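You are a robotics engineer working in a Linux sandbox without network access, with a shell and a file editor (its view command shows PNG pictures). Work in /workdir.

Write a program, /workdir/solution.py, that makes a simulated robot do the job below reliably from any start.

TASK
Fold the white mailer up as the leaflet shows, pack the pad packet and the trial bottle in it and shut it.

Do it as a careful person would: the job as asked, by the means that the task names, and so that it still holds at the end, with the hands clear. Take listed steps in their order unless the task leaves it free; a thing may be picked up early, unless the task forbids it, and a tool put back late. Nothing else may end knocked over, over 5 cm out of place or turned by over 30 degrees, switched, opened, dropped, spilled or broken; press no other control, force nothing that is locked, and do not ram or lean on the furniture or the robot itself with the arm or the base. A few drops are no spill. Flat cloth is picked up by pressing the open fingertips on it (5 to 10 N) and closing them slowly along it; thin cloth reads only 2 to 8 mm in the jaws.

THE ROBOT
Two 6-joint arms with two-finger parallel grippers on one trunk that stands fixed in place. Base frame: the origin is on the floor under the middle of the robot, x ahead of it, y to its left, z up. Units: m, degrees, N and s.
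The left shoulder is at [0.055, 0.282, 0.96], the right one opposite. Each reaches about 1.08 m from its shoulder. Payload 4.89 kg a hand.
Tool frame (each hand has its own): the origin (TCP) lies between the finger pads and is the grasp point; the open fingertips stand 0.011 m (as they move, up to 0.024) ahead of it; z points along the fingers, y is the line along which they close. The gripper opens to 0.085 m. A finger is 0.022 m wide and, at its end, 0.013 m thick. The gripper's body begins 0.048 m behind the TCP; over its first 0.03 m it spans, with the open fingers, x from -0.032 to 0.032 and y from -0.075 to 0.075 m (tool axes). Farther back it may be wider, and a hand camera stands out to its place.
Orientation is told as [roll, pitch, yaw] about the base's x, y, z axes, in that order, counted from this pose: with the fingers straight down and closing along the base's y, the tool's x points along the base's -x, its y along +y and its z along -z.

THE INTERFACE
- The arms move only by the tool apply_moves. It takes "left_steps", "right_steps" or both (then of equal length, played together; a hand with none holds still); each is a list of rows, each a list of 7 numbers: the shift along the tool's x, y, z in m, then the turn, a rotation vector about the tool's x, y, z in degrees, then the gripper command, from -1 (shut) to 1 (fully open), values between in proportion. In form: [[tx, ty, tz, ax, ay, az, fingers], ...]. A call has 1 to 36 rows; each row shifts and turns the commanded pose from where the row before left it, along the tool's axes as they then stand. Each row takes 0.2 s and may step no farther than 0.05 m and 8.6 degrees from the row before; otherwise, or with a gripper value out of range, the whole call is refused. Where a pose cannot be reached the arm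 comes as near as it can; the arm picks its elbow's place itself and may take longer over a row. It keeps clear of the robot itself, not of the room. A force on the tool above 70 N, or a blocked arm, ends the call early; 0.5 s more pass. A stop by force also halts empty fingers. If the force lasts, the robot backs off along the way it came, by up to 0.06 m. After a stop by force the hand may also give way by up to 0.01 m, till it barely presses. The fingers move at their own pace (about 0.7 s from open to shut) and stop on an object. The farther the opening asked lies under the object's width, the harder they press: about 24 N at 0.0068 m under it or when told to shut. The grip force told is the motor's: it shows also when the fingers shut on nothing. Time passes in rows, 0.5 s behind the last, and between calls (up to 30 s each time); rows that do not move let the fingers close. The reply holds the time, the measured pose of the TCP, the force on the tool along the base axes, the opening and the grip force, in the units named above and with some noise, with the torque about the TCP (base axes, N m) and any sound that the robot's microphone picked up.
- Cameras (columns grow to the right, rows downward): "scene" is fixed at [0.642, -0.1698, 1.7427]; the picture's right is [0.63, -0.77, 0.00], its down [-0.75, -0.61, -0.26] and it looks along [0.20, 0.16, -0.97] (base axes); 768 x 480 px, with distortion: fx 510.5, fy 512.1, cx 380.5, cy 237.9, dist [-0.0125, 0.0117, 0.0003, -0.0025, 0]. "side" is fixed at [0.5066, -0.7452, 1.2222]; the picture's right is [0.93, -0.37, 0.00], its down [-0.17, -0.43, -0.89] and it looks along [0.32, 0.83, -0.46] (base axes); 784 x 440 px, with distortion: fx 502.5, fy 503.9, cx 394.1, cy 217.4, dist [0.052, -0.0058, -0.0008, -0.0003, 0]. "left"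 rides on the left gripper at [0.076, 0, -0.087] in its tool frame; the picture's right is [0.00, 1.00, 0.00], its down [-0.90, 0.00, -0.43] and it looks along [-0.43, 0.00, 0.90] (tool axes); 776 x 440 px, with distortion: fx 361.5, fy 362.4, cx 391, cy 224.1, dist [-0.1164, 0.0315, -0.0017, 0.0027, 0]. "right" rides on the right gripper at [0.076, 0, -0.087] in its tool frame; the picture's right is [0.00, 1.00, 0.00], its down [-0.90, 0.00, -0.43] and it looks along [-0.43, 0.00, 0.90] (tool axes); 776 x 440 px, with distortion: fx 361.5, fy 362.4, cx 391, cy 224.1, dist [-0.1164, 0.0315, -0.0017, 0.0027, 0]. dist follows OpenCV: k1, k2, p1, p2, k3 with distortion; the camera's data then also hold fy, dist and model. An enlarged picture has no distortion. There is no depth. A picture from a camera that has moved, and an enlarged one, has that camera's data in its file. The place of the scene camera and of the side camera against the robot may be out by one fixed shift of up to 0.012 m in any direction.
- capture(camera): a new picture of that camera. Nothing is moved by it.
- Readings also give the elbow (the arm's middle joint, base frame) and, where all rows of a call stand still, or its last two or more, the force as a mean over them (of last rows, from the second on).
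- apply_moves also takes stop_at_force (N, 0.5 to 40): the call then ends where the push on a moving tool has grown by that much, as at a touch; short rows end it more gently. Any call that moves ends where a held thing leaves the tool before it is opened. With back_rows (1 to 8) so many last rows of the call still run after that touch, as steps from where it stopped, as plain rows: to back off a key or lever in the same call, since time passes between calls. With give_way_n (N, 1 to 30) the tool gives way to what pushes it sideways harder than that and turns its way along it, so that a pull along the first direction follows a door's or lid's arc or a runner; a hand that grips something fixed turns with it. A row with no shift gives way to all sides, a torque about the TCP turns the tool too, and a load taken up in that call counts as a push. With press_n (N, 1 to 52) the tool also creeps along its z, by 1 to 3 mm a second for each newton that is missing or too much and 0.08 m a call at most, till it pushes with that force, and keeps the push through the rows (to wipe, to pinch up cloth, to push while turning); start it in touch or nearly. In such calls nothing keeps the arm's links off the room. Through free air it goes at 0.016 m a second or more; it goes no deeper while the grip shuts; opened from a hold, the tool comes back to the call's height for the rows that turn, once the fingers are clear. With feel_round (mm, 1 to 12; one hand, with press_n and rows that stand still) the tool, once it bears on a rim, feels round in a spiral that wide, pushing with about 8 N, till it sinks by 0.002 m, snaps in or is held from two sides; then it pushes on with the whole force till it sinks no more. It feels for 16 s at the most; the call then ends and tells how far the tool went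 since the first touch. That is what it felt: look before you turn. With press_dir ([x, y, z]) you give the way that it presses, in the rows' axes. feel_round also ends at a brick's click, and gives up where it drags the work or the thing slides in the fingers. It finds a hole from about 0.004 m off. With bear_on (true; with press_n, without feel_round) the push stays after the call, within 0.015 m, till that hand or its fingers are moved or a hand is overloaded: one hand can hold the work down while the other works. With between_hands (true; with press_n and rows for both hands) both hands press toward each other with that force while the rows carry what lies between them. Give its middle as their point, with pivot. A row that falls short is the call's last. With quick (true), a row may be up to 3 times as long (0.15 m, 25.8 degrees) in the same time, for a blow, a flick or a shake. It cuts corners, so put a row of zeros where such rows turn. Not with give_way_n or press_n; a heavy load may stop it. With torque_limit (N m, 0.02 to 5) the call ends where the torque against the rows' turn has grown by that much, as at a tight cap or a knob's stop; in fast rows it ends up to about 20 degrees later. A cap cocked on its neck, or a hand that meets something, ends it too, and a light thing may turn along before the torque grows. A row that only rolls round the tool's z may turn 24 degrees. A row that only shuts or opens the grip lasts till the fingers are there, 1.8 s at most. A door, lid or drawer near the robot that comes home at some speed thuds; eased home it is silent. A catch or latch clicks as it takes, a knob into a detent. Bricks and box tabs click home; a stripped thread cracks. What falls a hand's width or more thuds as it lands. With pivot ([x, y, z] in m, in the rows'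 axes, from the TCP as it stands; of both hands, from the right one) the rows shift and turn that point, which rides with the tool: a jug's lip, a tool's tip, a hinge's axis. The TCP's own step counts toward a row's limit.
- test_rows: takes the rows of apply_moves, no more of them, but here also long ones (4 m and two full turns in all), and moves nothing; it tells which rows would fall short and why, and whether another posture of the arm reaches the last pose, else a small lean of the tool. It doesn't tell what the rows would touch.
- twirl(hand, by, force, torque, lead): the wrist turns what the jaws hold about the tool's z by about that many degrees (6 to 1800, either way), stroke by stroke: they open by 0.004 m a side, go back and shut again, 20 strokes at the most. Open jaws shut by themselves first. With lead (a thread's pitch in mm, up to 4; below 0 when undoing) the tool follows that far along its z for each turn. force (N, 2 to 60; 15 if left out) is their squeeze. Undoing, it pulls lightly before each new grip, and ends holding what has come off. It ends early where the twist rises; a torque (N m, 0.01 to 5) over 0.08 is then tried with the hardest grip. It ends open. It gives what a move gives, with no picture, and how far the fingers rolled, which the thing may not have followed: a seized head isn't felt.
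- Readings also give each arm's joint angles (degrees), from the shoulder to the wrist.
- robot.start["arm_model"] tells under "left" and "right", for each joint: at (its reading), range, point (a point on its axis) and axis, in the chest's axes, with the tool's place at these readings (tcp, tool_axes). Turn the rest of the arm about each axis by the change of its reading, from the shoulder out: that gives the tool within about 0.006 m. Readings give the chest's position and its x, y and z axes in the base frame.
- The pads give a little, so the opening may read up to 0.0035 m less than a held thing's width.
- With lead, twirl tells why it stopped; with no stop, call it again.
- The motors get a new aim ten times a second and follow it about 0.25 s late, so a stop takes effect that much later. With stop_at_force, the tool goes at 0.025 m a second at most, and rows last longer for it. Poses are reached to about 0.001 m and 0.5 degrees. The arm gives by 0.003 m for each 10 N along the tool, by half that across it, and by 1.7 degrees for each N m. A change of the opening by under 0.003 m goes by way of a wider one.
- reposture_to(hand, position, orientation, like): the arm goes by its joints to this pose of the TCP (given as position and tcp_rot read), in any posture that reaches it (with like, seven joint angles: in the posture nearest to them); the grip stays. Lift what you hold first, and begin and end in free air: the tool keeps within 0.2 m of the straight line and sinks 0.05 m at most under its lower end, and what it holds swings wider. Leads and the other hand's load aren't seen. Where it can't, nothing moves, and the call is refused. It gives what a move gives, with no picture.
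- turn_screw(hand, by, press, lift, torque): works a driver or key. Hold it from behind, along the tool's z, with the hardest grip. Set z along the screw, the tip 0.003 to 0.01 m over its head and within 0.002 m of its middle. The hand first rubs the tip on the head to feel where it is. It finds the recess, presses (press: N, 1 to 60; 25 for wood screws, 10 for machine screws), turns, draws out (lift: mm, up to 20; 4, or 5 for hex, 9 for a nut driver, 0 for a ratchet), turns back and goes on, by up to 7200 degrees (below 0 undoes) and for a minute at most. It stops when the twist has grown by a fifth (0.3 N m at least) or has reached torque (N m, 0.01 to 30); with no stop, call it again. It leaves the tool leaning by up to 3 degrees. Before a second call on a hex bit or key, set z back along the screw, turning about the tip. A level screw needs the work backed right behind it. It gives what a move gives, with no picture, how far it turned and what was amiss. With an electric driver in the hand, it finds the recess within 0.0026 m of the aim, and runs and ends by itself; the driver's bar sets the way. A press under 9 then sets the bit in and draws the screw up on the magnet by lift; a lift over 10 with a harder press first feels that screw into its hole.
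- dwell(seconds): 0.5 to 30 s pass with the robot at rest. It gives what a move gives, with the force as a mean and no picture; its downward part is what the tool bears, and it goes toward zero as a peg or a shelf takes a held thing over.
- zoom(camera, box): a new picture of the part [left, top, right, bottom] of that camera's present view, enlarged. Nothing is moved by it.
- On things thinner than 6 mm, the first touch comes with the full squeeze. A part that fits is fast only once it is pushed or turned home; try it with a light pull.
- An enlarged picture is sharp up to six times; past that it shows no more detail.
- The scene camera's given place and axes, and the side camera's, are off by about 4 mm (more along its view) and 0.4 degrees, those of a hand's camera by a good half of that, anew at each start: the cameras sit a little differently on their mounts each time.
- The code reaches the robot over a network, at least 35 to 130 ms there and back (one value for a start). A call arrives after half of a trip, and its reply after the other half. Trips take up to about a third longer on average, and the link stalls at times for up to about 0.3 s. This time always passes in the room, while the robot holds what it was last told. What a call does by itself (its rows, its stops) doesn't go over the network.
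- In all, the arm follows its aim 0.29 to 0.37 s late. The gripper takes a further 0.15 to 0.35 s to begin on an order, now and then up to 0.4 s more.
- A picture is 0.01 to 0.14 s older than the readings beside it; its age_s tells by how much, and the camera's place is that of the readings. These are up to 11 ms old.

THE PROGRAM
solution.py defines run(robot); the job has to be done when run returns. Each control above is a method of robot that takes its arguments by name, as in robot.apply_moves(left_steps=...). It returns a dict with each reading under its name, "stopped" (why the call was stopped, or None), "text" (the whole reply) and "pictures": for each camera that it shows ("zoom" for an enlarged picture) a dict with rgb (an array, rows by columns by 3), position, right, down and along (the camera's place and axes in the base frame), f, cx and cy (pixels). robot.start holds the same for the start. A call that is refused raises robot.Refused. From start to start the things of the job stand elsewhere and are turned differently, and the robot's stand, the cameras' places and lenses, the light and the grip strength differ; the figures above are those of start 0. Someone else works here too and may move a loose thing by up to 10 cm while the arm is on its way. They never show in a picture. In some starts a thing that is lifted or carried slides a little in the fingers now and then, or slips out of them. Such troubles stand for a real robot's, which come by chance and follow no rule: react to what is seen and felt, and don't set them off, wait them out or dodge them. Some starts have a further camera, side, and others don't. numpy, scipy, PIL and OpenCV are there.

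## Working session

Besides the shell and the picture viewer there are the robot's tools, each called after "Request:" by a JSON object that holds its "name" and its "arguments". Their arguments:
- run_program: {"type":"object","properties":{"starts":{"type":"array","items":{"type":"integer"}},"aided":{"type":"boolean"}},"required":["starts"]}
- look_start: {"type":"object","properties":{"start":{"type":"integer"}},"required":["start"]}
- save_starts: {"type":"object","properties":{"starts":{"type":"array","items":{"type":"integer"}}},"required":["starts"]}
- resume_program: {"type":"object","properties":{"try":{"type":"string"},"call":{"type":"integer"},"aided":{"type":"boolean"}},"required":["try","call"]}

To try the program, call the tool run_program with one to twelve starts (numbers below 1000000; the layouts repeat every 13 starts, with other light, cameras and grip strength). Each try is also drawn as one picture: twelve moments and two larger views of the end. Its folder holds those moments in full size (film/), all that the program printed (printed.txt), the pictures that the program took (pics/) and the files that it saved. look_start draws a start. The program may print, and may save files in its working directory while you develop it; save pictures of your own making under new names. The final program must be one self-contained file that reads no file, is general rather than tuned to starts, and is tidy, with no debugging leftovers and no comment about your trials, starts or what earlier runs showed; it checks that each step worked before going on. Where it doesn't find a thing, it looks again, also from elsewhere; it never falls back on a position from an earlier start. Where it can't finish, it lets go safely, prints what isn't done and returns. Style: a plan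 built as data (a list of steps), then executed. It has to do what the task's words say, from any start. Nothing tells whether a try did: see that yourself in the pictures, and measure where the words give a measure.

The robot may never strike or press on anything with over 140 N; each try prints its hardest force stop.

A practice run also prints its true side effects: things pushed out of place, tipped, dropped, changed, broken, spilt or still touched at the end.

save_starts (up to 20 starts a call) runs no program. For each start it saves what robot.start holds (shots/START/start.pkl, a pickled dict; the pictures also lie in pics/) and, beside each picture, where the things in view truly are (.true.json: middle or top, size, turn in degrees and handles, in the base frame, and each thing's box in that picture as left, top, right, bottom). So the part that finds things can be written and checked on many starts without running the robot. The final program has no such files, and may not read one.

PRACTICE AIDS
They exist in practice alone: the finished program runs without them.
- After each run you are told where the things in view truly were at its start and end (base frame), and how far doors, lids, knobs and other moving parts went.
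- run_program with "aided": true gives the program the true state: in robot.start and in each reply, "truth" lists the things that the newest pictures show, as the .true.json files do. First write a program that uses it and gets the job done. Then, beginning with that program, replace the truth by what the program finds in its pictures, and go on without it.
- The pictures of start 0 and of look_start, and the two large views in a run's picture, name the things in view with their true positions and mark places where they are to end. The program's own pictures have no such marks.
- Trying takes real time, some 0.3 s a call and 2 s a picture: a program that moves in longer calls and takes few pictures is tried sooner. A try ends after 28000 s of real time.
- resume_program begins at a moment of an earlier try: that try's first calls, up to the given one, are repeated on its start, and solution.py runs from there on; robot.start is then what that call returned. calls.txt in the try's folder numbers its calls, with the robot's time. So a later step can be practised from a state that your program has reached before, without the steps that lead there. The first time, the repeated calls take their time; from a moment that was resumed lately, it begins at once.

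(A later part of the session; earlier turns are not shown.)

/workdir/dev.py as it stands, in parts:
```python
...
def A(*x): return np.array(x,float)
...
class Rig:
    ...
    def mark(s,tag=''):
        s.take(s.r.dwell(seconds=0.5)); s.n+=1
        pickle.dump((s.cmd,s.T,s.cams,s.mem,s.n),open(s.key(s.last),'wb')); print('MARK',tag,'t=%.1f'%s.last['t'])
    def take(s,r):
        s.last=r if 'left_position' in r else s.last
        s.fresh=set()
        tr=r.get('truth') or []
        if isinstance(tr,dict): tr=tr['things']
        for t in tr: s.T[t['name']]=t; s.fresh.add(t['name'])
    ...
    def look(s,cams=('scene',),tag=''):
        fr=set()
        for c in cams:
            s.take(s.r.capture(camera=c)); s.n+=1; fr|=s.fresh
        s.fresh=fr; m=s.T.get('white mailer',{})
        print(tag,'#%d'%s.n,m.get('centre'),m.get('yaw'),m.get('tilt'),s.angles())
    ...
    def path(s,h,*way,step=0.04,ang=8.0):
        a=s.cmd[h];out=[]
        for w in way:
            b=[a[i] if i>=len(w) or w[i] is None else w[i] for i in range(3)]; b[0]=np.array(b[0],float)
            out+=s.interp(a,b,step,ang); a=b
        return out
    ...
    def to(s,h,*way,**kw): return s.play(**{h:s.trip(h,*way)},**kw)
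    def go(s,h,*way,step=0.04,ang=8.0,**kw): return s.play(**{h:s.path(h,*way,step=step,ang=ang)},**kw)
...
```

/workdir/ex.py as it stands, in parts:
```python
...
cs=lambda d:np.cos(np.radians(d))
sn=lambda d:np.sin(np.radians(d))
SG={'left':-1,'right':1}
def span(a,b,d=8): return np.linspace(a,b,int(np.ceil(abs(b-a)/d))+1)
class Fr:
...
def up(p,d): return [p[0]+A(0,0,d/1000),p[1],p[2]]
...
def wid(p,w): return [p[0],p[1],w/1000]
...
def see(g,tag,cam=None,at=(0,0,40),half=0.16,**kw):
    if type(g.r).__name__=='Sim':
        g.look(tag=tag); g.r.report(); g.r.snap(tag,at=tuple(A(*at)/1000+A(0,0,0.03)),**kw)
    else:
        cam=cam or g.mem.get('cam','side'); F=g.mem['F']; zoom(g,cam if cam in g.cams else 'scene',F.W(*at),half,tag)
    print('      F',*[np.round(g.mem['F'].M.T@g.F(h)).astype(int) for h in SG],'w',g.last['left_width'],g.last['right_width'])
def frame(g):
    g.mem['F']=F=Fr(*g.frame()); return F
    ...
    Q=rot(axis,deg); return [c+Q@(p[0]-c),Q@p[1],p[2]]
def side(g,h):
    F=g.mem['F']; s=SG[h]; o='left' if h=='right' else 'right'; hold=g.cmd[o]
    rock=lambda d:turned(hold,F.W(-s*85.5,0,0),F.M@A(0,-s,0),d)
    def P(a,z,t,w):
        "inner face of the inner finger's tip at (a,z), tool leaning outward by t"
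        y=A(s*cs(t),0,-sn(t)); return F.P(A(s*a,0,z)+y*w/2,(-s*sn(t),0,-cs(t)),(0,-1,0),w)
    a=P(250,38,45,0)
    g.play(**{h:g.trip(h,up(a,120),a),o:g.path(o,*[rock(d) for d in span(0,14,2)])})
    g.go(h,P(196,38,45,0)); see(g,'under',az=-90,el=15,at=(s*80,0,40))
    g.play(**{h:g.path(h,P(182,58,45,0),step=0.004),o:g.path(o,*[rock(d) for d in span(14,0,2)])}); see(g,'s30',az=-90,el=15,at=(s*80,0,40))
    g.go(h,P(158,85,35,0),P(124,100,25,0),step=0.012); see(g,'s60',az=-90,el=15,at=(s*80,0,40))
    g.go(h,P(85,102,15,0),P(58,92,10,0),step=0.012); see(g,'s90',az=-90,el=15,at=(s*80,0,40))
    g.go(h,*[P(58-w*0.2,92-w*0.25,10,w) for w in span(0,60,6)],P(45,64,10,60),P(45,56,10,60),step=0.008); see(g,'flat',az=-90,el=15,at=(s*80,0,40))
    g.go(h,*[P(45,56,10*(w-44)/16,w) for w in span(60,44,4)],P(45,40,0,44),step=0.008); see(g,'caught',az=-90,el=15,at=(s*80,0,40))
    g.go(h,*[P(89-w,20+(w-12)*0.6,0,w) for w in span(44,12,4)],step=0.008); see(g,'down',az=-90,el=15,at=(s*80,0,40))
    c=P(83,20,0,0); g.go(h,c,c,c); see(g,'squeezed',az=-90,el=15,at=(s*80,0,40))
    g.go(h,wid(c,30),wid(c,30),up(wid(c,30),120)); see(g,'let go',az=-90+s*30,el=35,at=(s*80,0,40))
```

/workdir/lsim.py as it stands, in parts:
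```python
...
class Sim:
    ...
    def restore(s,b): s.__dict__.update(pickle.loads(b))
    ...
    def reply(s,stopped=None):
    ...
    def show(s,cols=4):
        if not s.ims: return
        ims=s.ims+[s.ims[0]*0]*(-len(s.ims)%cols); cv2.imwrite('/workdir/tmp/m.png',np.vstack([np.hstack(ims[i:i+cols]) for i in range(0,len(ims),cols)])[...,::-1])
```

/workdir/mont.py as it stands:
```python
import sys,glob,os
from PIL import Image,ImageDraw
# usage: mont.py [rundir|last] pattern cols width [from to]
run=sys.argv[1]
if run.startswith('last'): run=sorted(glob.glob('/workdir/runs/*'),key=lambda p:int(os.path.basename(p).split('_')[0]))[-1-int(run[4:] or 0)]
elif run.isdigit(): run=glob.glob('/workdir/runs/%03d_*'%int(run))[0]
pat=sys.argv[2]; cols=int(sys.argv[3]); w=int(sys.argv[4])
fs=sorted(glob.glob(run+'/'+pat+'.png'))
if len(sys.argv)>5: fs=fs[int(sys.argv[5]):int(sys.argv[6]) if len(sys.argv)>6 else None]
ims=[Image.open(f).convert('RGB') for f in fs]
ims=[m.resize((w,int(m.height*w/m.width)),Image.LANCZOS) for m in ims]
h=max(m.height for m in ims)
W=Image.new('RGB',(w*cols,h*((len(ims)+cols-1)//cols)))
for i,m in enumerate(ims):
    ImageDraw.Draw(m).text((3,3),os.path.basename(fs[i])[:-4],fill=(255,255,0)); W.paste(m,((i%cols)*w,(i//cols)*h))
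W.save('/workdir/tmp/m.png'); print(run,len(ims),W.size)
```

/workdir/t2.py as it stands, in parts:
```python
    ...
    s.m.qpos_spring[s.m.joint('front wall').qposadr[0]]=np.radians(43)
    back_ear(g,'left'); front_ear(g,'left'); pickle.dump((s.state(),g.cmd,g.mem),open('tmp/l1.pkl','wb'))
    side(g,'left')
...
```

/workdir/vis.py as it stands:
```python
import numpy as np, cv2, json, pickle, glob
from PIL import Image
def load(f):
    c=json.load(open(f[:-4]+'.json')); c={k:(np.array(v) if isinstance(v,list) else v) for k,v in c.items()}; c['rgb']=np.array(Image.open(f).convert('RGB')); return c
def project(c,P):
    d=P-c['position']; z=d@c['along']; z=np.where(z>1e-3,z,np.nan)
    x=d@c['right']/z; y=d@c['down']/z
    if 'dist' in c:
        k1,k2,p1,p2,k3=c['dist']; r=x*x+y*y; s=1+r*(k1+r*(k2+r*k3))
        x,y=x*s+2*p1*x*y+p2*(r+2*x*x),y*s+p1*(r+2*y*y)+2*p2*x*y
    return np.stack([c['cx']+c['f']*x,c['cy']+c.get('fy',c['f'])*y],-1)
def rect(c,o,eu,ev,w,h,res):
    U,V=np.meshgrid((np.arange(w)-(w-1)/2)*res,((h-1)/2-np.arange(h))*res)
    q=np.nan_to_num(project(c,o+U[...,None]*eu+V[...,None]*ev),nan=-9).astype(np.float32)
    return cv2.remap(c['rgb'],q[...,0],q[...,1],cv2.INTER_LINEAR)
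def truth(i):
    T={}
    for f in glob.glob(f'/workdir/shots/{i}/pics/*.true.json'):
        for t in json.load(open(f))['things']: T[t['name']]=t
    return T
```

```bash
cd /workdir
grep dwell runs/019*/calls.txt; python3 - <<'E'
s=open('ex.py').read()
i=s.index('def side(')
s=s[:i]+'''def shift(g,h,du,dv):
    F=g.mem['F']; d=F.M@A(du,dv,0)/1000; p=g.cmd[h]; g.go(h,(p[0]+d,),step=0.006); g.mem['F']=Fr(F.o+d,F.M)
def side(g,h):
    F=g.mem['F']; s=SG[h]; V=lambda t:see(g,t,az=-90,el=15,at=(s*80,0,40),half=0.12)
    def P(a,z,t,w,v=-4):
        "inner face of the inner finger's tip at (a,z), tool leaning outward by t"
        y=A(s*cs(t),0,-sn(t)); return F.P(A(s*a,v,z)+y*w/2,(-s*sn(t),0,-cs(t)),(0,-1,0),w)
    a=P(250,-30,48,0,-48)
    g.to(h,up(a,150),a)
    g.go(h,P(202,-30,48,0,-48),step=0.02)
    g.go(h,P(200,-10,48,0,-48),P(198,20,48,0,-48),P(194,38,48,0,-30),P(182,58,45,0),step=0.008); V('s30')
    g.go(h,P(158,85,35,0),P(124,100,25,0),step=0.012); V('s60')
    g.go(h,P(85,102,15,0),P(58,92,10,0),step=0.012); V('s90')
    g.go(h,*[P(58-w*0.2,92-w*0.25,10,w) for w in span(0,60,6)],P(45,64,10,60),P(45,56,10,60),step=0.008); V('flat')
    g.go(h,*[P(45,56,10*(w-44)/16,w) for w in span(60,44,4)],P(45,40,0,44),step=0.008); V('caught')
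    g.go(h,*[P(89-w,20+(w-12)*0.6,0,w) for w in span(44,12,4)],step=0.008); V('down')
    c=P(83,20,0,0); g.go(h,c,c,c); V('squeezed')
    g.go(h,wid(c,30),wid(c,30),up(wid(c,30),120)); V('let go')
'''
open('ex.py','w').write(s)
E
cat > solution.py <<'E'
import sys; sys.path.insert(0,'/workdir')
from ex import *
def run(robot):
    g=Rig(robot); g.mem['cam']='scene'
    shift(g,'right',0,-22); g.look(['side','scene']); frame(g)
    side(g,'left'); g.mark('side')
E
```

```text
6 11.6 s dwell
18 42.4 s dwell
22 50.6 s dwell
39 84.1 s dwell
59 109.8 s dwell
```

Request:
{"name": "resume_program", "arguments": {"try": "019_start4", "call": 39, "aided": true}}

```text
start 4: the program crashed; ended at 87 s after 4 calls; force stops 1, the hardest at 70 N; side effects: mailer front is still touched; picture: runs/020_start4/film.png
truly, at the start (base frame, m): white mailer middle [0.749, 0.106, 0.741], turned -92.0 degrees; pad packet middle [0.916, 0.352, 0.749], turned -1.0 degrees; white mailer inside top [0.753, 0.106, 0.742], turned -92.0 degrees; trial bottle middle [0.661, -0.228, 0.75], turned -73.0 degrees; white mailer right front ear middle [0.662, 0.002, 0.741], turned to -0.0 degrees (shut 90.0, open 0.0); white mailer right inner wall middle [0.743, -0.08, 0.741], turned to 0.0 degrees (shut 90.0, open 0.0); white mailer right wall top middle [0.744, -0.046, 0.741], turned to 0.0 degrees (shut 90.0, open 0.0); white mailer right outer wall middle [0.745, -0.012, 0.741], turned to -0.0 degrees (shut 90.0, open 0.0); white mailer front wall middle [0.664, 0.109, 0.741], turned to 0.0 degrees (shut 90.0, open 0.0); white mailer right back ear middle [0.829, -0.003, 0.741], turned to 0.0 degrees (shut 90.0, open 0.0)
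truly, at the end (base frame, m): white mailer middle [0.639, 0.11, 0.741], turned -88.0 degrees; pad packet middle [0.916, 0.352, 0.749], turned -1.0 degrees; white mailer inside top [0.643, 0.11, 0.742], turned -88.0 degrees; trial bottle middle [0.661, -0.228, 0.75], turned -73.0 degrees; white mailer right front ear middle [0.589, 0.001, 0.771], turned to 0.1 degrees (shut 90.0, open 0.0); white mailer front wall middle [0.585, 0.108, 0.773], turned to 89.7 degrees (shut 90.0, open 0.0); white mailer right outer wall middle [0.643, -0.008, 0.741], turned to 0.4 degrees (shut 90.0, open 0.0); white mailer left inner wall middle [0.633, 0.296, 0.741], turned to 0.1 degrees (shut 90.0, open 0.0); white mailer right wall top middle [0.644, -0.042, 0.741], turned to -0.4 degrees (shut 90.0, open 0.0); white mailer right back ear middle [0.7, 0.005, 0.771], turned to 0.1 degrees (shut 90.0, open 0.0); white mailer left wall top middle [0.634, 0.262, 0.741], turned to 0.0 degrees (shut 90.0, open 0.0); white mailer back wall middle [0.697, 0.112, 0.773], turned to 82.4 degrees (shut 90.0, open 0.0); white mailer right lid wing middle [0.71, 0.011, 0.857], turned to 0.5 degrees (shut 90.0, open 0.0); white mailer right inner wall middle [0.645, -0.076, 0.742], turned to 0.4 degrees (shut 90.0, open 0.0); white mailer lid middle [0.707, 0.112, 0.857], turned to 1.1 degrees (shut 90.0, open 0.0); white mailer left front ear middle [0.606, 0.194, 0.771], turned to 85.5 degrees (shut 90.0, open 0.0)
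truly, parts that move: white mailer right front ear turns from 90 (shut) to 0 (open) degrees: -0 at the start, -0 to 0.1 on the way, 0.1 at the end; white mailer right inner wall turns from 90 (shut) to 0 (open) degrees: 0 at the start, 0 to 0.5 on the way, 0.4 at the end; white mailer right wall top turns from 90 (shut) to 0 (open) degrees: 0 at the start, -0.5 to 0 on the way, -0.4 at the end; white mailer right outer wall turns from 90 (shut) to 0 (open) degrees: -0 at the start, -3.6 to 0.6 on the way, 0.4 at the end; white mailer front wall turns from 90 (shut) to 0 (open) degrees: 0 at the start, -58.7 to 90.9 on the way, 89.7 at the end; white mailer right back ear turns from 90 (shut) to 0 (open) degrees: 0 at the start, -1.9 to 0.2 on the way, 0.1 at the end; white mailer left back ear turns from 90 (shut) to 0 (open) degrees: 0 at the start, 0 to 159.6 on the way, 83.1 at the end; white mailer left inner wall turns from 90 (shut) to 0 (open) degrees: 0 at the start, 0 to 0.1 on the way, 0.1 at the end
 #41 [0.64, 0.11, 0.741] -88.0 0 Bw=83 Fw=89 LBe=83 LFe=86 Llidwg=1 lid=1
  NOTE 42 stops so far : 1, the hardest at 70 N
Traceback (most recent call last):
  File "solution.py", line 6, in run
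    side(g,'left'); g.mark('side')
    ~~~~^^^^^^^^^^
  File "/workdir/ex.py", line 89, in side
    g.to(h,up(a,150),a)
    ~~~~^^^^^^^^^^^^^^^
  File "/workdir/dev.py", line 106, in to
    def to(s,h,*way,**kw): return s.play(**{h:s.trip(h,*way)},**kw)
                                  ~~~~~~^^^^^^^^^^^^^^^^^^^^^^^^^^^
  File "/workdir/dev.py", line 85, in play
    if 'stop_at_force' not in kw: raise RuntimeError('STOP %d %s'%(s.n,r['stopped']))
                                  ^^^^^^^^^^^^^^^^^^^^^^^^^^^^^^^^^^^^^^^^^^^^^^^^^^^
RuntimeError: STOP 42 stopped in row 10 (left hand): the force on the tool passed its limit at 70 N (the readings are from after the stop); the commanded pose is now the measured one
```

```bash
cd /workdir && python3 mont.py last 'pics/*zoom' 3 500
```

```text
Traceback (most recent call last):
  File "/workdir/mont.py", line 12, in <module>
    h=max(m.height for m in ims)
ValueError: max() iterable argument is empty
```

View /workdir/tmp/m.png

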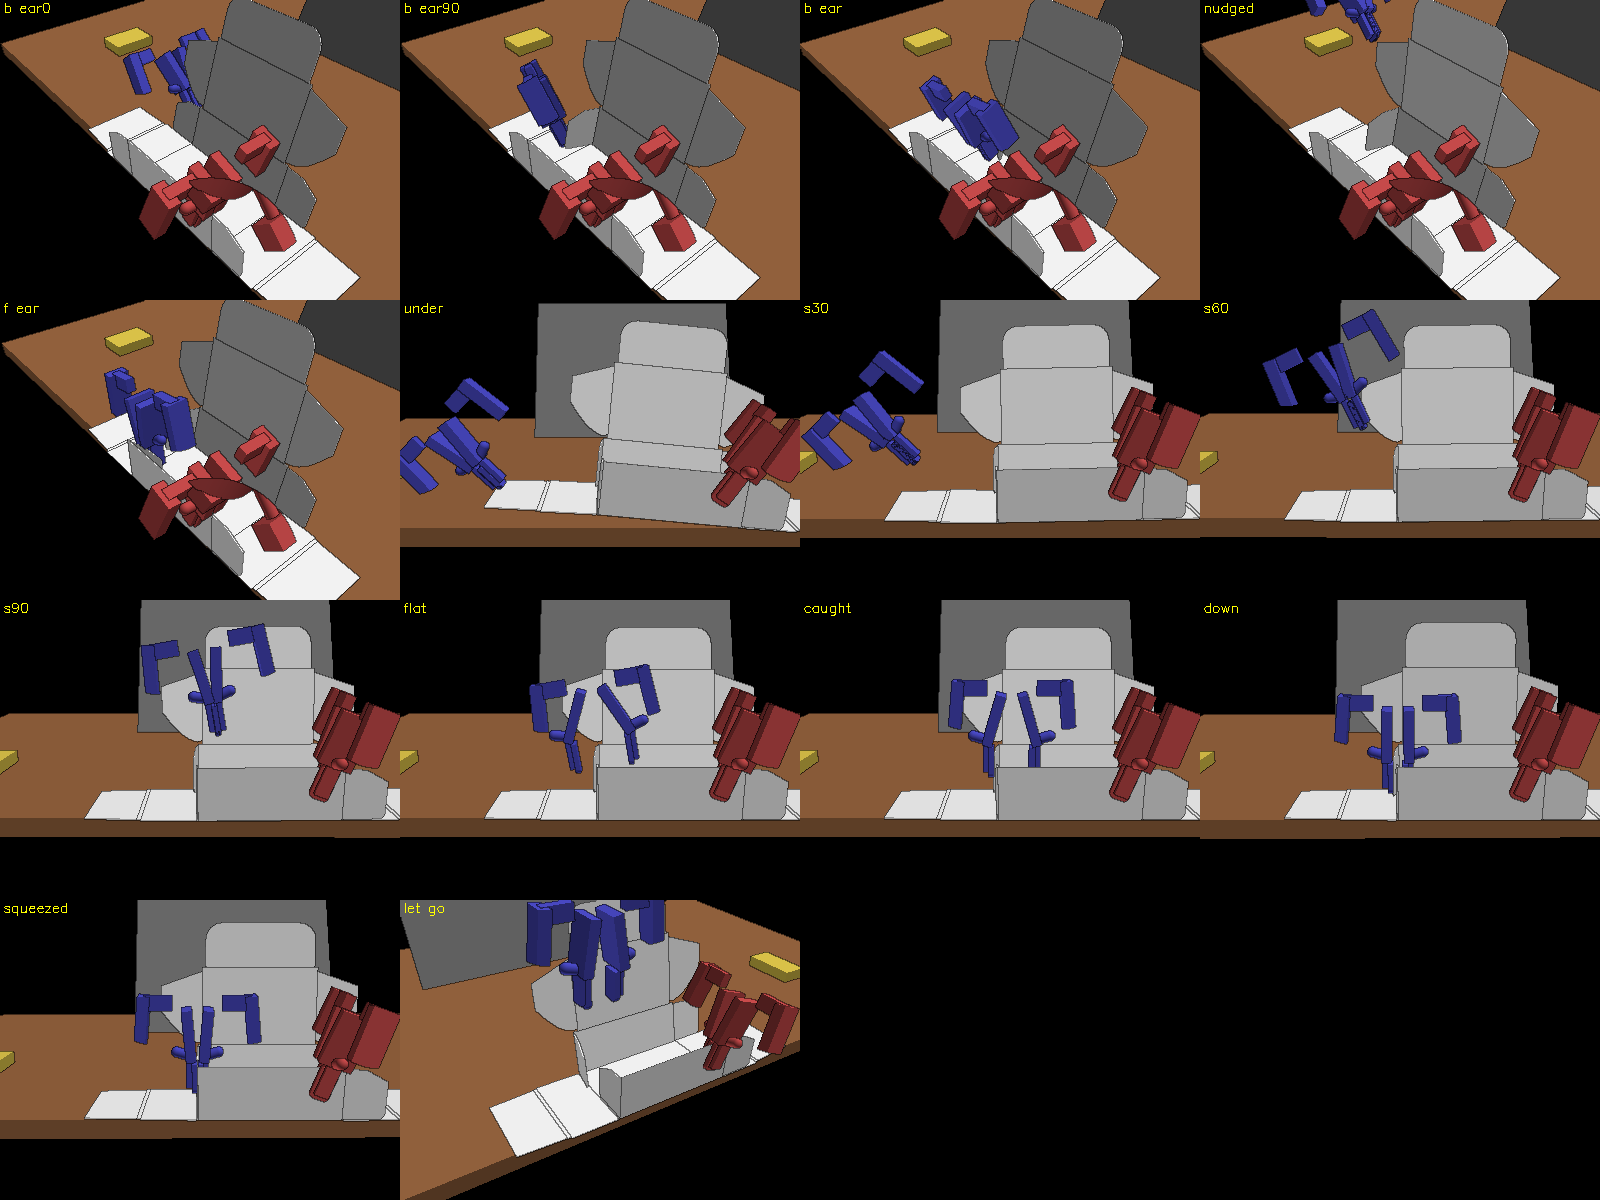

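```bash
cd /workdir && python3 - <<'E'
s=open('ex.py').read()
s=s.replace("def P(a,z,t,w,v=-4):","def P(a,z,t,w,v=-4,f=0):").replace("(-s*sn(t),0,-cs(t)),(0,-1,0),w)","(-s*sn(t),f,-cs(t)),(0,-1,0),w)")
s=s.replace("a=P(250,-30,48,0,-48)","a=P(245,-24,48,0,-47,.45)").replace("P(202,-30,48,0,-48)","P(202,-24,48,0,-47,.45)").replace("P(200,-10,48,0,-48),P(198,20,48,0,-48),P(194,38,48,0,-30)","P(200,-10,48,0,-46,.45),P(198,16,48,0,-43,.3),P(194,38,48,0,-28,.1)")
open('ex.py','w').write(s)
E
cat > t3.py <<'E'
from lsim import *
from ex import *
s=Sim(); g=Rig(s); b,g.cmd,g.mem=pickle.load(open('tmp/l1.pkl','rb')); s.restore(b); g.take(s.reply())
try:
    shift(g,'right',0,-22); side(g,'left')
finally: s.show(4)
E
time python3 t3.py | cut -c1-330
```

```text
s30 #5 [0.638, -0.0002, 0.7412] -90.0 0 Bw=76 Fw=89 LBe=84 LFe=88 Liw=10 Llidwg=4 Low=27 Lwt=11 lid=1
     touched: R:pada>Fw 11.4; R:padb>Fw 14.8; L:padb>LFe 1.2; L:backb>LFe 1.1; L:backb>Liw 0.8; 
      F [0 0 0] [0 0 0] w -0.006 0.0014
s60 #7 [0.6379, -0.0003, 0.7412] -90.0 0 Bw=76 Fw=89 LBe=84 LFe=88 Liw=17 Llidwg=4 Low=58 Lwt=19 lid=1
     touched: R:pada>Fw 9.3; R:padb>Fw 8.8; L:backb>Liw 0.4; 
      F [0 0 0] [0 0 0] w -0.006 0.0014
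s90 #9 [0.6379, -0.0004, 0.7412] -89.9 0 Bw=76 Fw=90 LBe=87 LFe=89 Liw=32 Llidwg=4 Low=81 Lwt=36 lid=1
     touched: R:pada>Fw 9.0; R:padb>Fw 7.6; L:backb>Liw 0.4; L:padb>Liw 0.6; 
      F [0 0 0] [0 0 0] w -0.006 0.0014
flat #11 [0.638, 0.0004, 0.7409] -89.9 0 Bw=77 Fw=90 LBe=103 LFe=89 Liw=88 Llidwg=3 Low=77 Lwt=23 lid=1
     touched: R:pada>Fw 9.0; R:padb>Fw 12.4; L:padb>Liw 8.6; L:pada>Lwt 2.7; L:pada>Low 18.7; 
      F [ 7  0 13] [-2  0 -2] w 0.062 0.0013
caught #13 [0.6373, 0.0001, 0.7408] -90.3 0 Bw=85 Fw=90 LBe=133 LFe=90 Liw=86 Llidwg=3 Low=91 Lwt=26 lid=2
     touched: R:pada>Fw 13.6; R:padb>Fw 12.9; L:padb>Liw 33.9; L:pada>Low 5.5; L:pada>Lwt 0.9; 
      F [ 5 -1 39] [-2 -3 -2] w 0.0469 0.0013
down #15 [0.6372, 0.0009, 0.7407] -90.4 0 Bw=85 Fw=90 LBe=116 LFe=90 Liw=109 Llidwg=3 Low=91 Lwt=11 lid=1
     touched: R:pada>Fw 15.0; R:padb>Fw 11.7; L:padb>Liw 58.9; L:pada>Low 9.0; 
      F [18  0 60] [-4 -3 -1] w 0.0646 0.0013
   (local: click left)
squeezed #17 [0.6378, -0.0026, 0.7409] -90.0 0 Bw=85 Fw=90 LBe=90 LFe=90 Liw=107 Llidwg=3 Low=87 Lwt=77
     touched: R:pada>Fw 13.5; R:padb>Fw 13.4; L:padb>Liw 57.4; L:padb>LFe 28.4; L:padb>LBe 28.7; L:pada>Low 33.7; 
      F [-1  0  1] [ 1  0 -1] w 0.0066 0.0014
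let go #19 [0.638, -0.0024, 0.7409] -90.0 0 Bw=81 Fw=90 LBe=95 LFe=95 Liw=98 Llidwg=2 Low=84 Lwt=86 lid=1
     touched: R:pada>Fw 9.3; R:padb>Fw 8.6; L:padb>LFe 2.3; L:padb>LBe 2.2; L:pada>Low 2.0; 
      F [0 0 0] [0 0 0] w 0.03 0.0014
real	0m23.468s
user	0m23.051s
sys	0m0.295s
```

View /workdir/tmp/m.png

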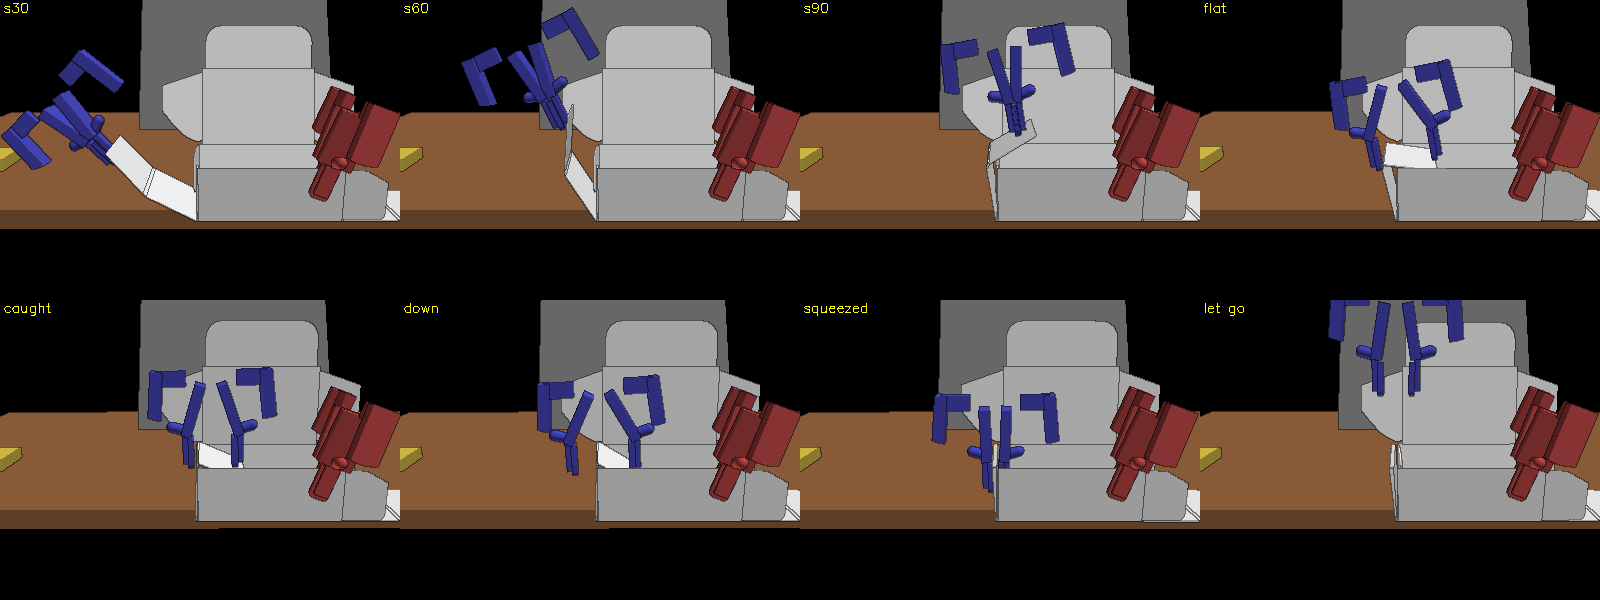

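```bash
cd /workdir && python3 - <<'E'
s=open('ex.py').read()
i=s.index("    g.go(h,*[P(58-w*0.2"); j=s.index("    c=P(83,20,0,0)")
s=s[:i]+'''    O=lambda a,z,t,w:P(a-w*cs(t),z+w*sn(t),t,w)
    g.go(h,*[P(58-w/7,92-w/17,10,w) for w in span(0,70,7)],O(101,46,36,70),step=0.008)
    g.go(h,*[O(86+(w-54)*15/16,52-(w-54)*6/16,36,w) for w in span(70,54,4)],step=0.008); V('caught')
    g.go(h,*[O(86,52-k*2,36-k*9,54-k*4) for k in range(5)],step=0.008,ang=4); V('flat')
    g.go(h,*[O(86,20+(w-10)*24/28,0,w) for w in span(38,10,4)],step=0.008); V('down')
'''+s[j:]
open('ex.py','w').write(s)
E
sed -i "s/    shift(g,'right',0,-22)/    s.d.joint('back wall').qpos[0]=1.47; s.m.qpos_spring[s.m.joint('back wall').qposadr[0]]=1.45; shift(g,'right',0,-22)/" t3.py
time python3 t3.py | cut -c1-330
```

```text
s30 #5 [0.638, -0.0002, 0.7412] -90.0 0 Bw=84 Fw=89 LBe=84 LFe=88 Liw=10 Llidwg=4 Low=27 Lwt=11 lid=2
     touched: R:pada>Fw 11.4; R:padb>Fw 14.8; L:padb>LFe 1.2; L:backb>LFe 1.1; L:backb>Liw 0.8; 
      F [0 0 0] [0 0 0] w -0.006 0.0014
s60 #7 [0.6379, -0.0003, 0.7412] -90.0 0 Bw=83 Fw=89 LBe=84 LFe=88 Liw=17 Llidwg=4 Low=58 Lwt=19 lid=2
     touched: R:pada>Fw 9.1; R:padb>Fw 12.9; L:backb>Liw 0.4; 
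      F [0 0 0] [0 0 0] w -0.006 0.0014
s90 #9 [0.638, -0.0004, 0.7412] -89.9 0 Bw=83 Fw=90 LBe=88 LFe=89 Liw=32 Llidwg=4 Low=81 Lwt=36 lid=2
     touched: R:pada>Fw 9.2; R:padb>Fw 11.1; L:backb>Liw 0.4; L:padb>Liw 0.6; 
      F [0 0 0] [0 0 0] w -0.006 0.0014
caught #12 [0.6374, -0.0037, 0.7411] -90.2 0 Bw=86 Fw=90 LBe=138 LFe=155 Liw=-34 Llidwg=3 Low=61 Lwt=141 lid=3
     touched: R:pada>Fw 12.1; R:padb>Fw 11.1; L:padb>Liw 0.6; L:pada>Liw 19.0; 
      F [-16   0  32] [ 9 -3  0] w 0.0554 0.0014
flat #14 [0.6373, -0.005, 0.7415] -90.3 1 Bw=83 Fw=90 LBe=128 LFe=151 Liw=-32 Llidwg=3 Low=58 Lwt=141 lid=1
     touched: R:pada>Fw 13.1; R:padb>Fw 7.4; L:pada>Liw 36.3; L:padb>Liw 8.1; 
      F [-12   0  44] [ 9 -4  2] w 0.0419 0.0014
down #16 [0.6382, -0.0026, 0.7414] -90.1 0 Bw=86 Fw=90 LBe=92 LFe=92 Liw=45 Llidwg=3 Low=10 Lwt=121 lid=-1 Row=-1
     touched: R:pada>Fw 13.3; R:padb>Fw 12.6; L:pada>Liw 60.1; L:padb>Liw 10.7; L:padb>LFe 0.1; L:padb>LBe 6.3; 
      F [0 0 1] [1 0 1] w 0.01 0.0014
squeezed #18 [0.6382, -0.0014, 0.7412] -90.0 0 Bw=86 Fw=90 LBe=90 LFe=90 Liw=47 Llidwg=3 Low=9 Lwt=119 lid=-1
     touched: R:pada>Fw 10.8; R:padb>Fw 6.3; L:padb>LFe 5.9; L:pada>Liw 1.0; L:pada>LFe 6.5; L:pada>LBe 5.2; L:padb>LBe 5.6; 
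      F [3 0 2] [-2  0 -1] w 0.0013 0.0014
let go #20 [0.638, -0.002, 0.7413] -89.9 0 Bw=85 Fw=89 LBe=90 LFe=90 Liw=50 Llidwg=3 Low=10 Lwt=116
     touched: R:pada>Fw 9.1; R:padb>Fw 11.7; 
      F [0 0 0] [0 0 0] w 0.03 0.0014
real	0m20.510s
user	0m20.470s
sys	0m0.186s
```

```bash
cd /workdir && python3 - <<'E'
s=open('ex.py').read()
i=s.index("    g.go(h,P(158,85,35,0)"); j=s.index("    c=P(83,20,0,0)")
s=s[:i]+'''    O=lambda a,z,t,w:P(a-w*cs(t),z+w*sn(t),t,w)
    g.go(h,*[P(178-w*0.6,62+w*0.55,45+w/5.6,w) for w in span(0,56,7)],step=0.012); V('s50')
    g.go(h,P(115,103,55,56),P(85,104,55,56),O(86,50,55,56),step=0.008); V('caught')
    g.go(h,*[O(86,50-k,55-k*9,56-k*3.5) for k in range(5)],step=0.008,ang=5); V('flat')
    g.go(h,O(86,44,10,38),O(86,42,0,34),*[O(86,20+(w-10)*22/24,0,w) for w in span(30,10,4)],step=0.008,ang=5); V('down')
'''+s[j:]
open('ex.py','w').write(s)
E
time python3 t3.py | cut -c1-330
```

```text
s30 #5 [0.638, -0.0002, 0.7412] -90.0 0 Bw=84 Fw=89 LBe=84 LFe=88 Liw=10 Llidwg=4 Low=27 Lwt=11 lid=2
     touched: R:pada>Fw 11.4; R:padb>Fw 14.8; L:padb>LFe 1.2; L:backb>LFe 1.1; L:backb>Liw 0.8; 
      F [0 0 0] [0 0 0] w -0.006 0.0014
s50 #7 [0.638, -0.0003, 0.7412] -90.0 0 Bw=83 Fw=89 LBe=84 LFe=88 Liw=15 Llidwg=4 Low=48 Lwt=16 lid=2
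     touched: R:pada>Fw 9.0; R:padb>Fw 7.8; L:backb>Liw 0.4; 
      F [0 0 0] [0 0 0] w 0.056 0.0014
caught #9 [0.6379, -0.0005, 0.7412] -90.0 0 Bw=83 Fw=90 LBe=89 LFe=89 Liw=23 Llidwg=4 Low=90 Lwt=27 lid=1
     touched: R:pada>Fw 9.2; R:padb>Fw 8.4; L:backb>Liw 0.3; L:padb>Liw 0.5; L:pada>Low 0.6; 
      F [0 0 0] [1 0 0] w 0.0561 0.0014
flat #11 [0.638, -0.0005, 0.7412] -90.0 0 Bw=83 Fw=90 LBe=89 LFe=89 Liw=50 Llidwg=3 Low=90 Lwt=55 lid=1
     touched: R:pada>Fw 9.2; R:padb>Fw 8.1; L:pada>Low 1.1; L:padb>Liw 1.0; 
      F [0 0 1] [1 0 0] w 0.0422 0.0014
down #13 [0.638, -0.0005, 0.7412] -90.0 0 Bw=83 Fw=90 LBe=89 LFe=89 Liw=90 Llidwg=3 Low=90 Lwt=85 lid=1
     touched: R:pada>Fw 9.2; R:padb>Fw 8.0; L:pada>Low 2.1; L:padb>Liw 1.2; 
      F [0 0 0] [0 0 0] w 0.0103 0.0014
   (local: click left)
squeezed #15 [0.638, -0.0006, 0.7412] -90.0 0 Bw=83 Fw=90 LBe=89 LFe=89 Liw=93 Llidwg=3 Low=90 Lwt=88 lid=1
     touched: R:pada>Fw 9.2; R:padb>Fw 7.4; L:pada>Low 12.5; L:padb>Liw 12.1; 
      F [-1  0  0] [1 0 0] w 0.0059 0.0014
let go #17 [0.638, -0.0004, 0.7412] -89.9 0 Bw=83 Fw=90 LBe=89 LFe=89 Liw=79 Llidwg=3 Low=87 Lwt=78 lid=1
     touched: R:pada>Fw 9.2; R:padb>Fw 12.2; L:pada>Low 0.6; L:padb>Liw 0.5; 
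      F [0 0 0] [0 0 0] w 0.03 0.0014
real	0m19.324s
user	0m19.278s
sys	0m0.186s
```

Request:
{"name": "resume_program", "arguments": {"try": "019_start4", "call": 39, "aided": true}}

```text
start 4: the program crashed; ended at 87 s after 4 calls; force stops 1, the hardest at 70 N; side effects: mailer front is still touched; picture: runs/021_start4/film.png
truly, at the start (base frame, m): white mailer middle [0.749, 0.106, 0.741], turned -92.0 degrees; pad packet middle [0.916, 0.352, 0.749], turned -1.0 degrees; white mailer inside top [0.753, 0.106, 0.742], turned -92.0 degrees; trial bottle middle [0.661, -0.228, 0.75], turned -73.0 degrees; white mailer right front ear middle [0.662, 0.002, 0.741], turned to -0.0 degrees (shut 90.0, open 0.0); white mailer right inner wall middle [0.743, -0.08, 0.741], turned to 0.0 degrees (shut 90.0, open 0.0); white mailer right wall top middle [0.744, -0.046, 0.741], turned to 0.0 degrees (shut 90.0, open 0.0); white mailer right outer wall middle [0.745, -0.012, 0.741], turned to -0.0 degrees (shut 90.0, open 0.0); white mailer front wall middle [0.664, 0.109, 0.741], turned to 0.0 degrees (shut 90.0, open 0.0); white mailer right back ear middle [0.829, -0.003, 0.741], turned to 0.0 degrees (shut 90.0, open 0.0)
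truly, at the end (base frame, m): white mailer middle [0.638, 0.11, 0.741], turned -88.0 degrees; pad packet middle [0.916, 0.352, 0.749], turned -1.0 degrees; white mailer inside top [0.642, 0.11, 0.742], turned -88.0 degrees; trial bottle middle [0.661, -0.228, 0.75], turned -73.0 degrees; white mailer right front ear middle [0.588, 0.001, 0.771], turned to 0.1 degrees (shut 90.0, open 0.0); white mailer front wall middle [0.585, 0.108, 0.773], turned to 89.8 degrees (shut 90.0, open 0.0); white mailer right outer wall middle [0.642, -0.008, 0.741], turned to 0.4 degrees (shut 90.0, open 0.0); white mailer left inner wall middle [0.632, 0.296, 0.741], turned to 0.1 degrees (shut 90.0, open 0.0); white mailer right wall top middle [0.643, -0.042, 0.741], turned to -0.4 degrees (shut 90.0, open 0.0); white mailer right back ear middle [0.7, 0.005, 0.771], turned to 0.1 degrees (shut 90.0, open 0.0); white mailer left wall top middle [0.633, 0.262, 0.741], turned to 0.0 degrees (shut 90.0, open 0.0); white mailer back wall middle [0.696, 0.112, 0.773], turned to 82.2 degrees (shut 90.0, open 0.0); white mailer right lid wing middle [0.71, 0.011, 0.857], turned to 0.5 degrees (shut 90.0, open 0.0); white mailer right inner wall middle [0.645, -0.076, 0.742], turned to 0.4 degrees (shut 90.0, open 0.0); white mailer lid middle [0.707, 0.112, 0.856], turned to 1.1 degrees (shut 90.0, open 0.0); white mailer left front ear middle [0.606, 0.194, 0.771], turned to 85.5 degrees (shut 90.0, open 0.0)
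truly, parts that move: white mailer right front ear turns from 90 (shut) to 0 (open) degrees: -0 at the start, -0 to 0.1 on the way, 0.1 at the end; white mailer right inner wall turns from 90 (shut) to 0 (open) degrees: 0 at the start, 0 to 0.4 on the way, 0.4 at the end; white mailer right wall top turns from 90 (shut) to 0 (open) degrees: 0 at the start, -0.4 to 0 on the way, -0.4 at the end; white mailer right outer wall turns from 90 (shut) to 0 (open) degrees: -0 at the start, -0 to 0.4 on the way, 0.4 at the end; white mailer front wall turns from 90 (shut) to 0 (open) degrees: 0 at the start, 0 to 89.9 on the way, 89.8 at the end; white mailer right back ear turns from 90 (shut) to 0 (open) degrees: 0 at the start, 0 to 0.1 on the way, 0.1 at the end; white mailer left lid wing turns from 90 (shut) to 0 (open) degrees: 1.2 at the start, 1.2 to 1.2 on the way, 1.2 at the end; white mailer left front ear turns from 90 (shut) to 0 (open) degrees: 85.5 at the start, 85.5 to 85.5 on the way, 85.5 at the end
 #41 [0.64, 0.11, 0.741] -88.0 0 Bw=83 Fw=89 LBe=83 LFe=86 Llidwg=1 lid=1
  NOTE 42 stops so far : 1, the hardest at 70 N
Traceback (most recent call last):
  File "solution.py", line 6, in run
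    side(g,'left'); g.mark('side')
    ~~~~^^^^^^^^^^
  File "/workdir/ex.py", line 89, in side
    g.to(h,up(a,150),a)
    ~~~~^^^^^^^^^^^^^^^
  File "/workdir/dev.py", line 106, in to
    def to(s,h,*way,**kw): return s.play(**{h:s.trip(h,*way)},**kw)
                                  ~~~~~~^^^^^^^^^^^^^^^^^^^^^^^^^^^
  File "/workdir/dev.py", line 85, in play
    if 'stop_at_force' not in kw: raise RuntimeError('STOP %d %s'%(s.n,r['stopped']))
                                  ^^^^^^^^^^^^^^^^^^^^^^^^^^^^^^^^^^^^^^^^^^^^^^^^^^^
RuntimeError: STOP 42 stopped in row 11 (left hand): the force on the tool passed its limit at 70 N (the readings are from after the stop); the commanded pose is now the measured one
```

```bash
cd /workdir && python3 mont.py last 'pics/*zoom' 4 400
```

```text
Traceback (most recent call last):
  File "/workdir/mont.py", line 12, in <module>
    h=max(m.height for m in ims)
ValueError: max() iterable argument is empty
```

View /workdir/tmp/m.png

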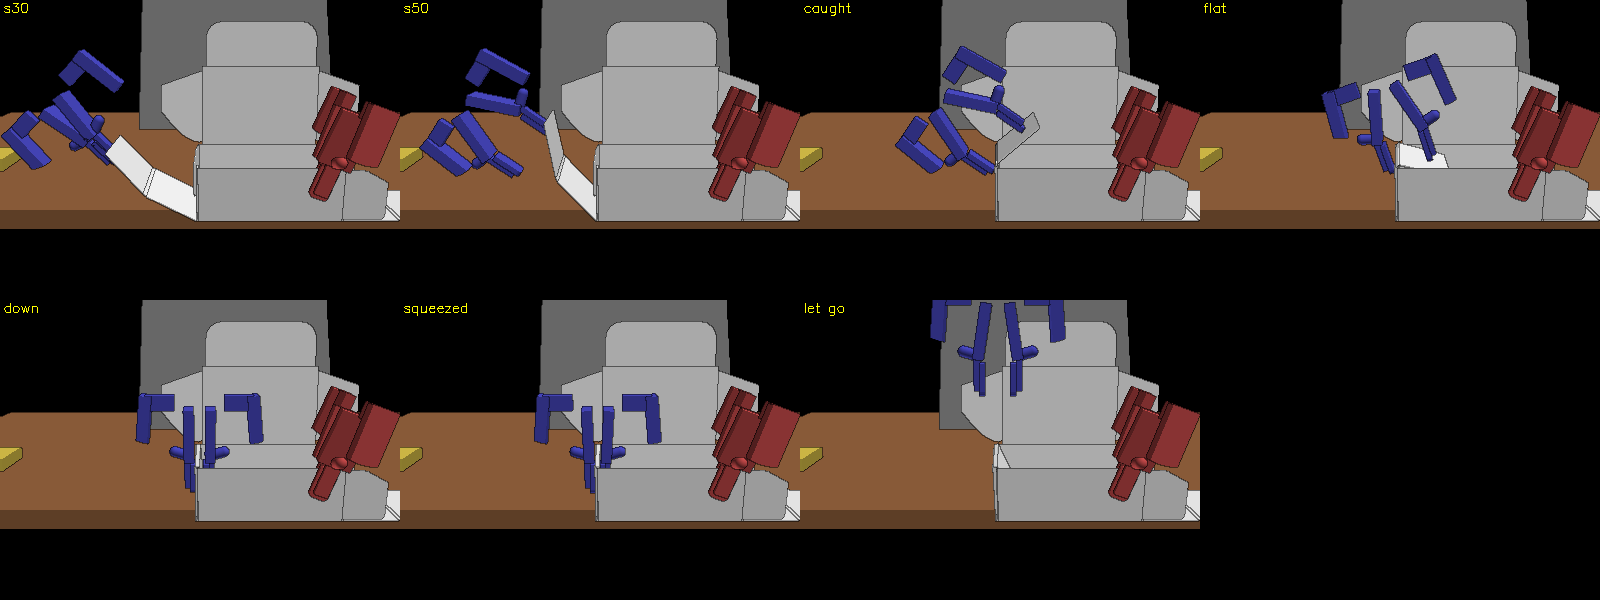

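```bash
cd /workdir && ls runs/021*/ runs/021*/film runs/021*/pics; python3 - <<'E'
from PIL import Image
im=Image.open('/workdir/runs/021_start4/film.png'); print(im.size)
E
```

```text
runs/021_start4/:
calls.txt
film
film.png
pics
printed.txt
solution.py

runs/021_start4/film:
00_81s.png
01_81s.png
02_81s.png
03_84s.png
04_84s.png
05_84s.png
06_84s.png
07_84s.png
08_84s.png
09_87s.png
10_87s.png
11_87s.png

runs/021_start4/pics:
054_side.json
054_side.png
055_scene.json
055_scene.png
(1280, 1000)
```

View /workdir/runs/021_start4/film.png

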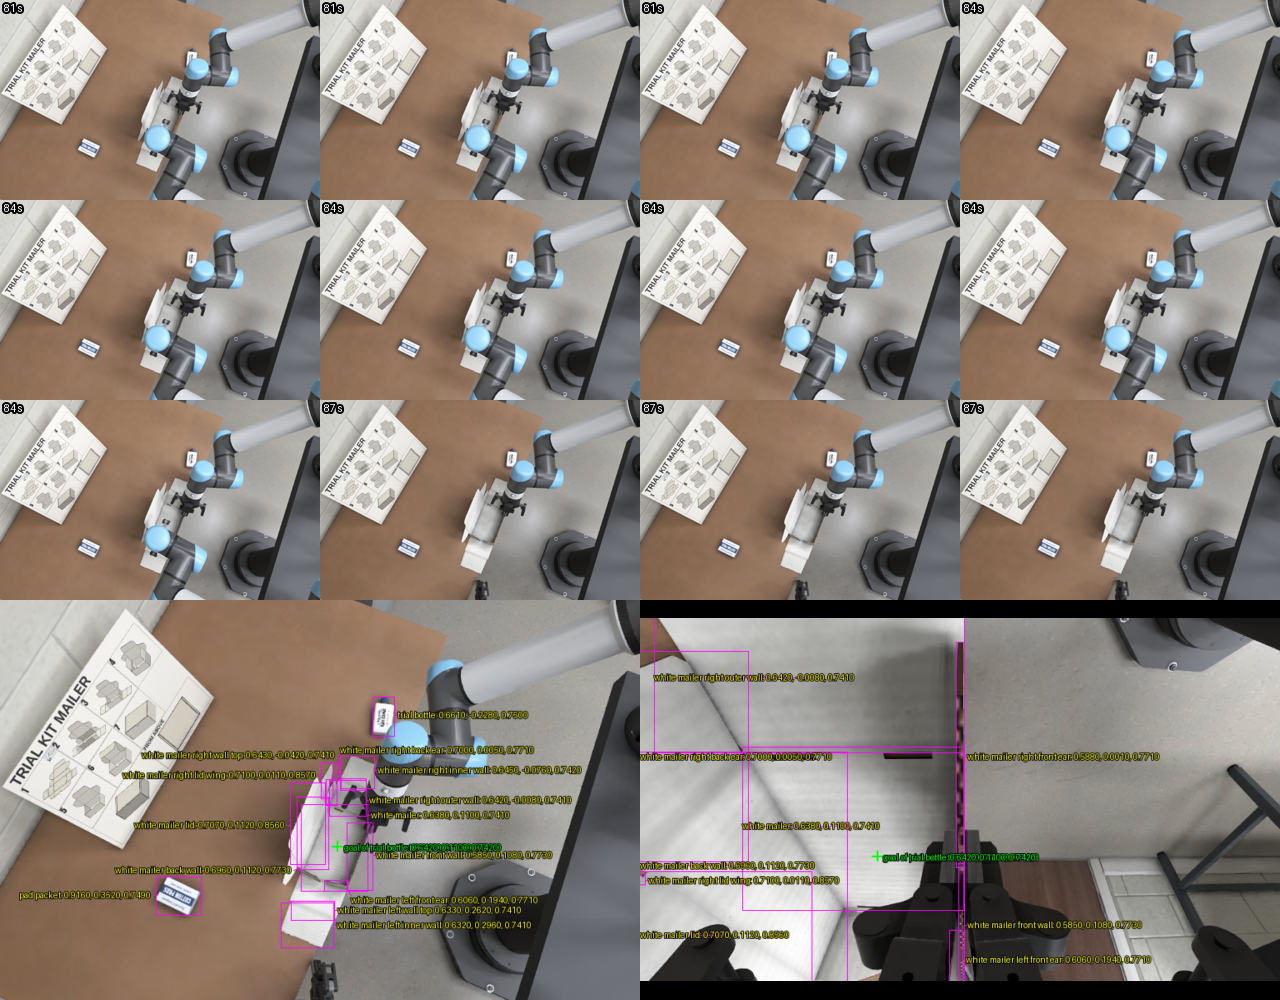

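```bash
cd /workdir && python3 - <<'E'
from vis import *
out=[]
for f in('runs/021_start4/pics/055_scene.png','runs/021_start4/pics/054_side.png','shots/4/pics/000_scene.png'):
    c=load(f); im=rect(c,np.array([0.68,0.05,0.74]),np.array([0,-1.,0]),np.array([1.,0,0]),1100,300,0.001).copy()
    for x in(0.56,0.58,0.6,0.62,0.64):
        r=int(149.5-(x-0.68)*1000)
        for k in range(0,1100,50): cv2.line(im,(k,r),(k+8,r),(255,0,0),1)
        cv2.putText(im,str(x),(10,r),0,0.4,(255,255,0))
    out.append(im)
Image.fromarray(np.vstack(out)).save('tmp/m.png')
E
```

```text
(no output)
```

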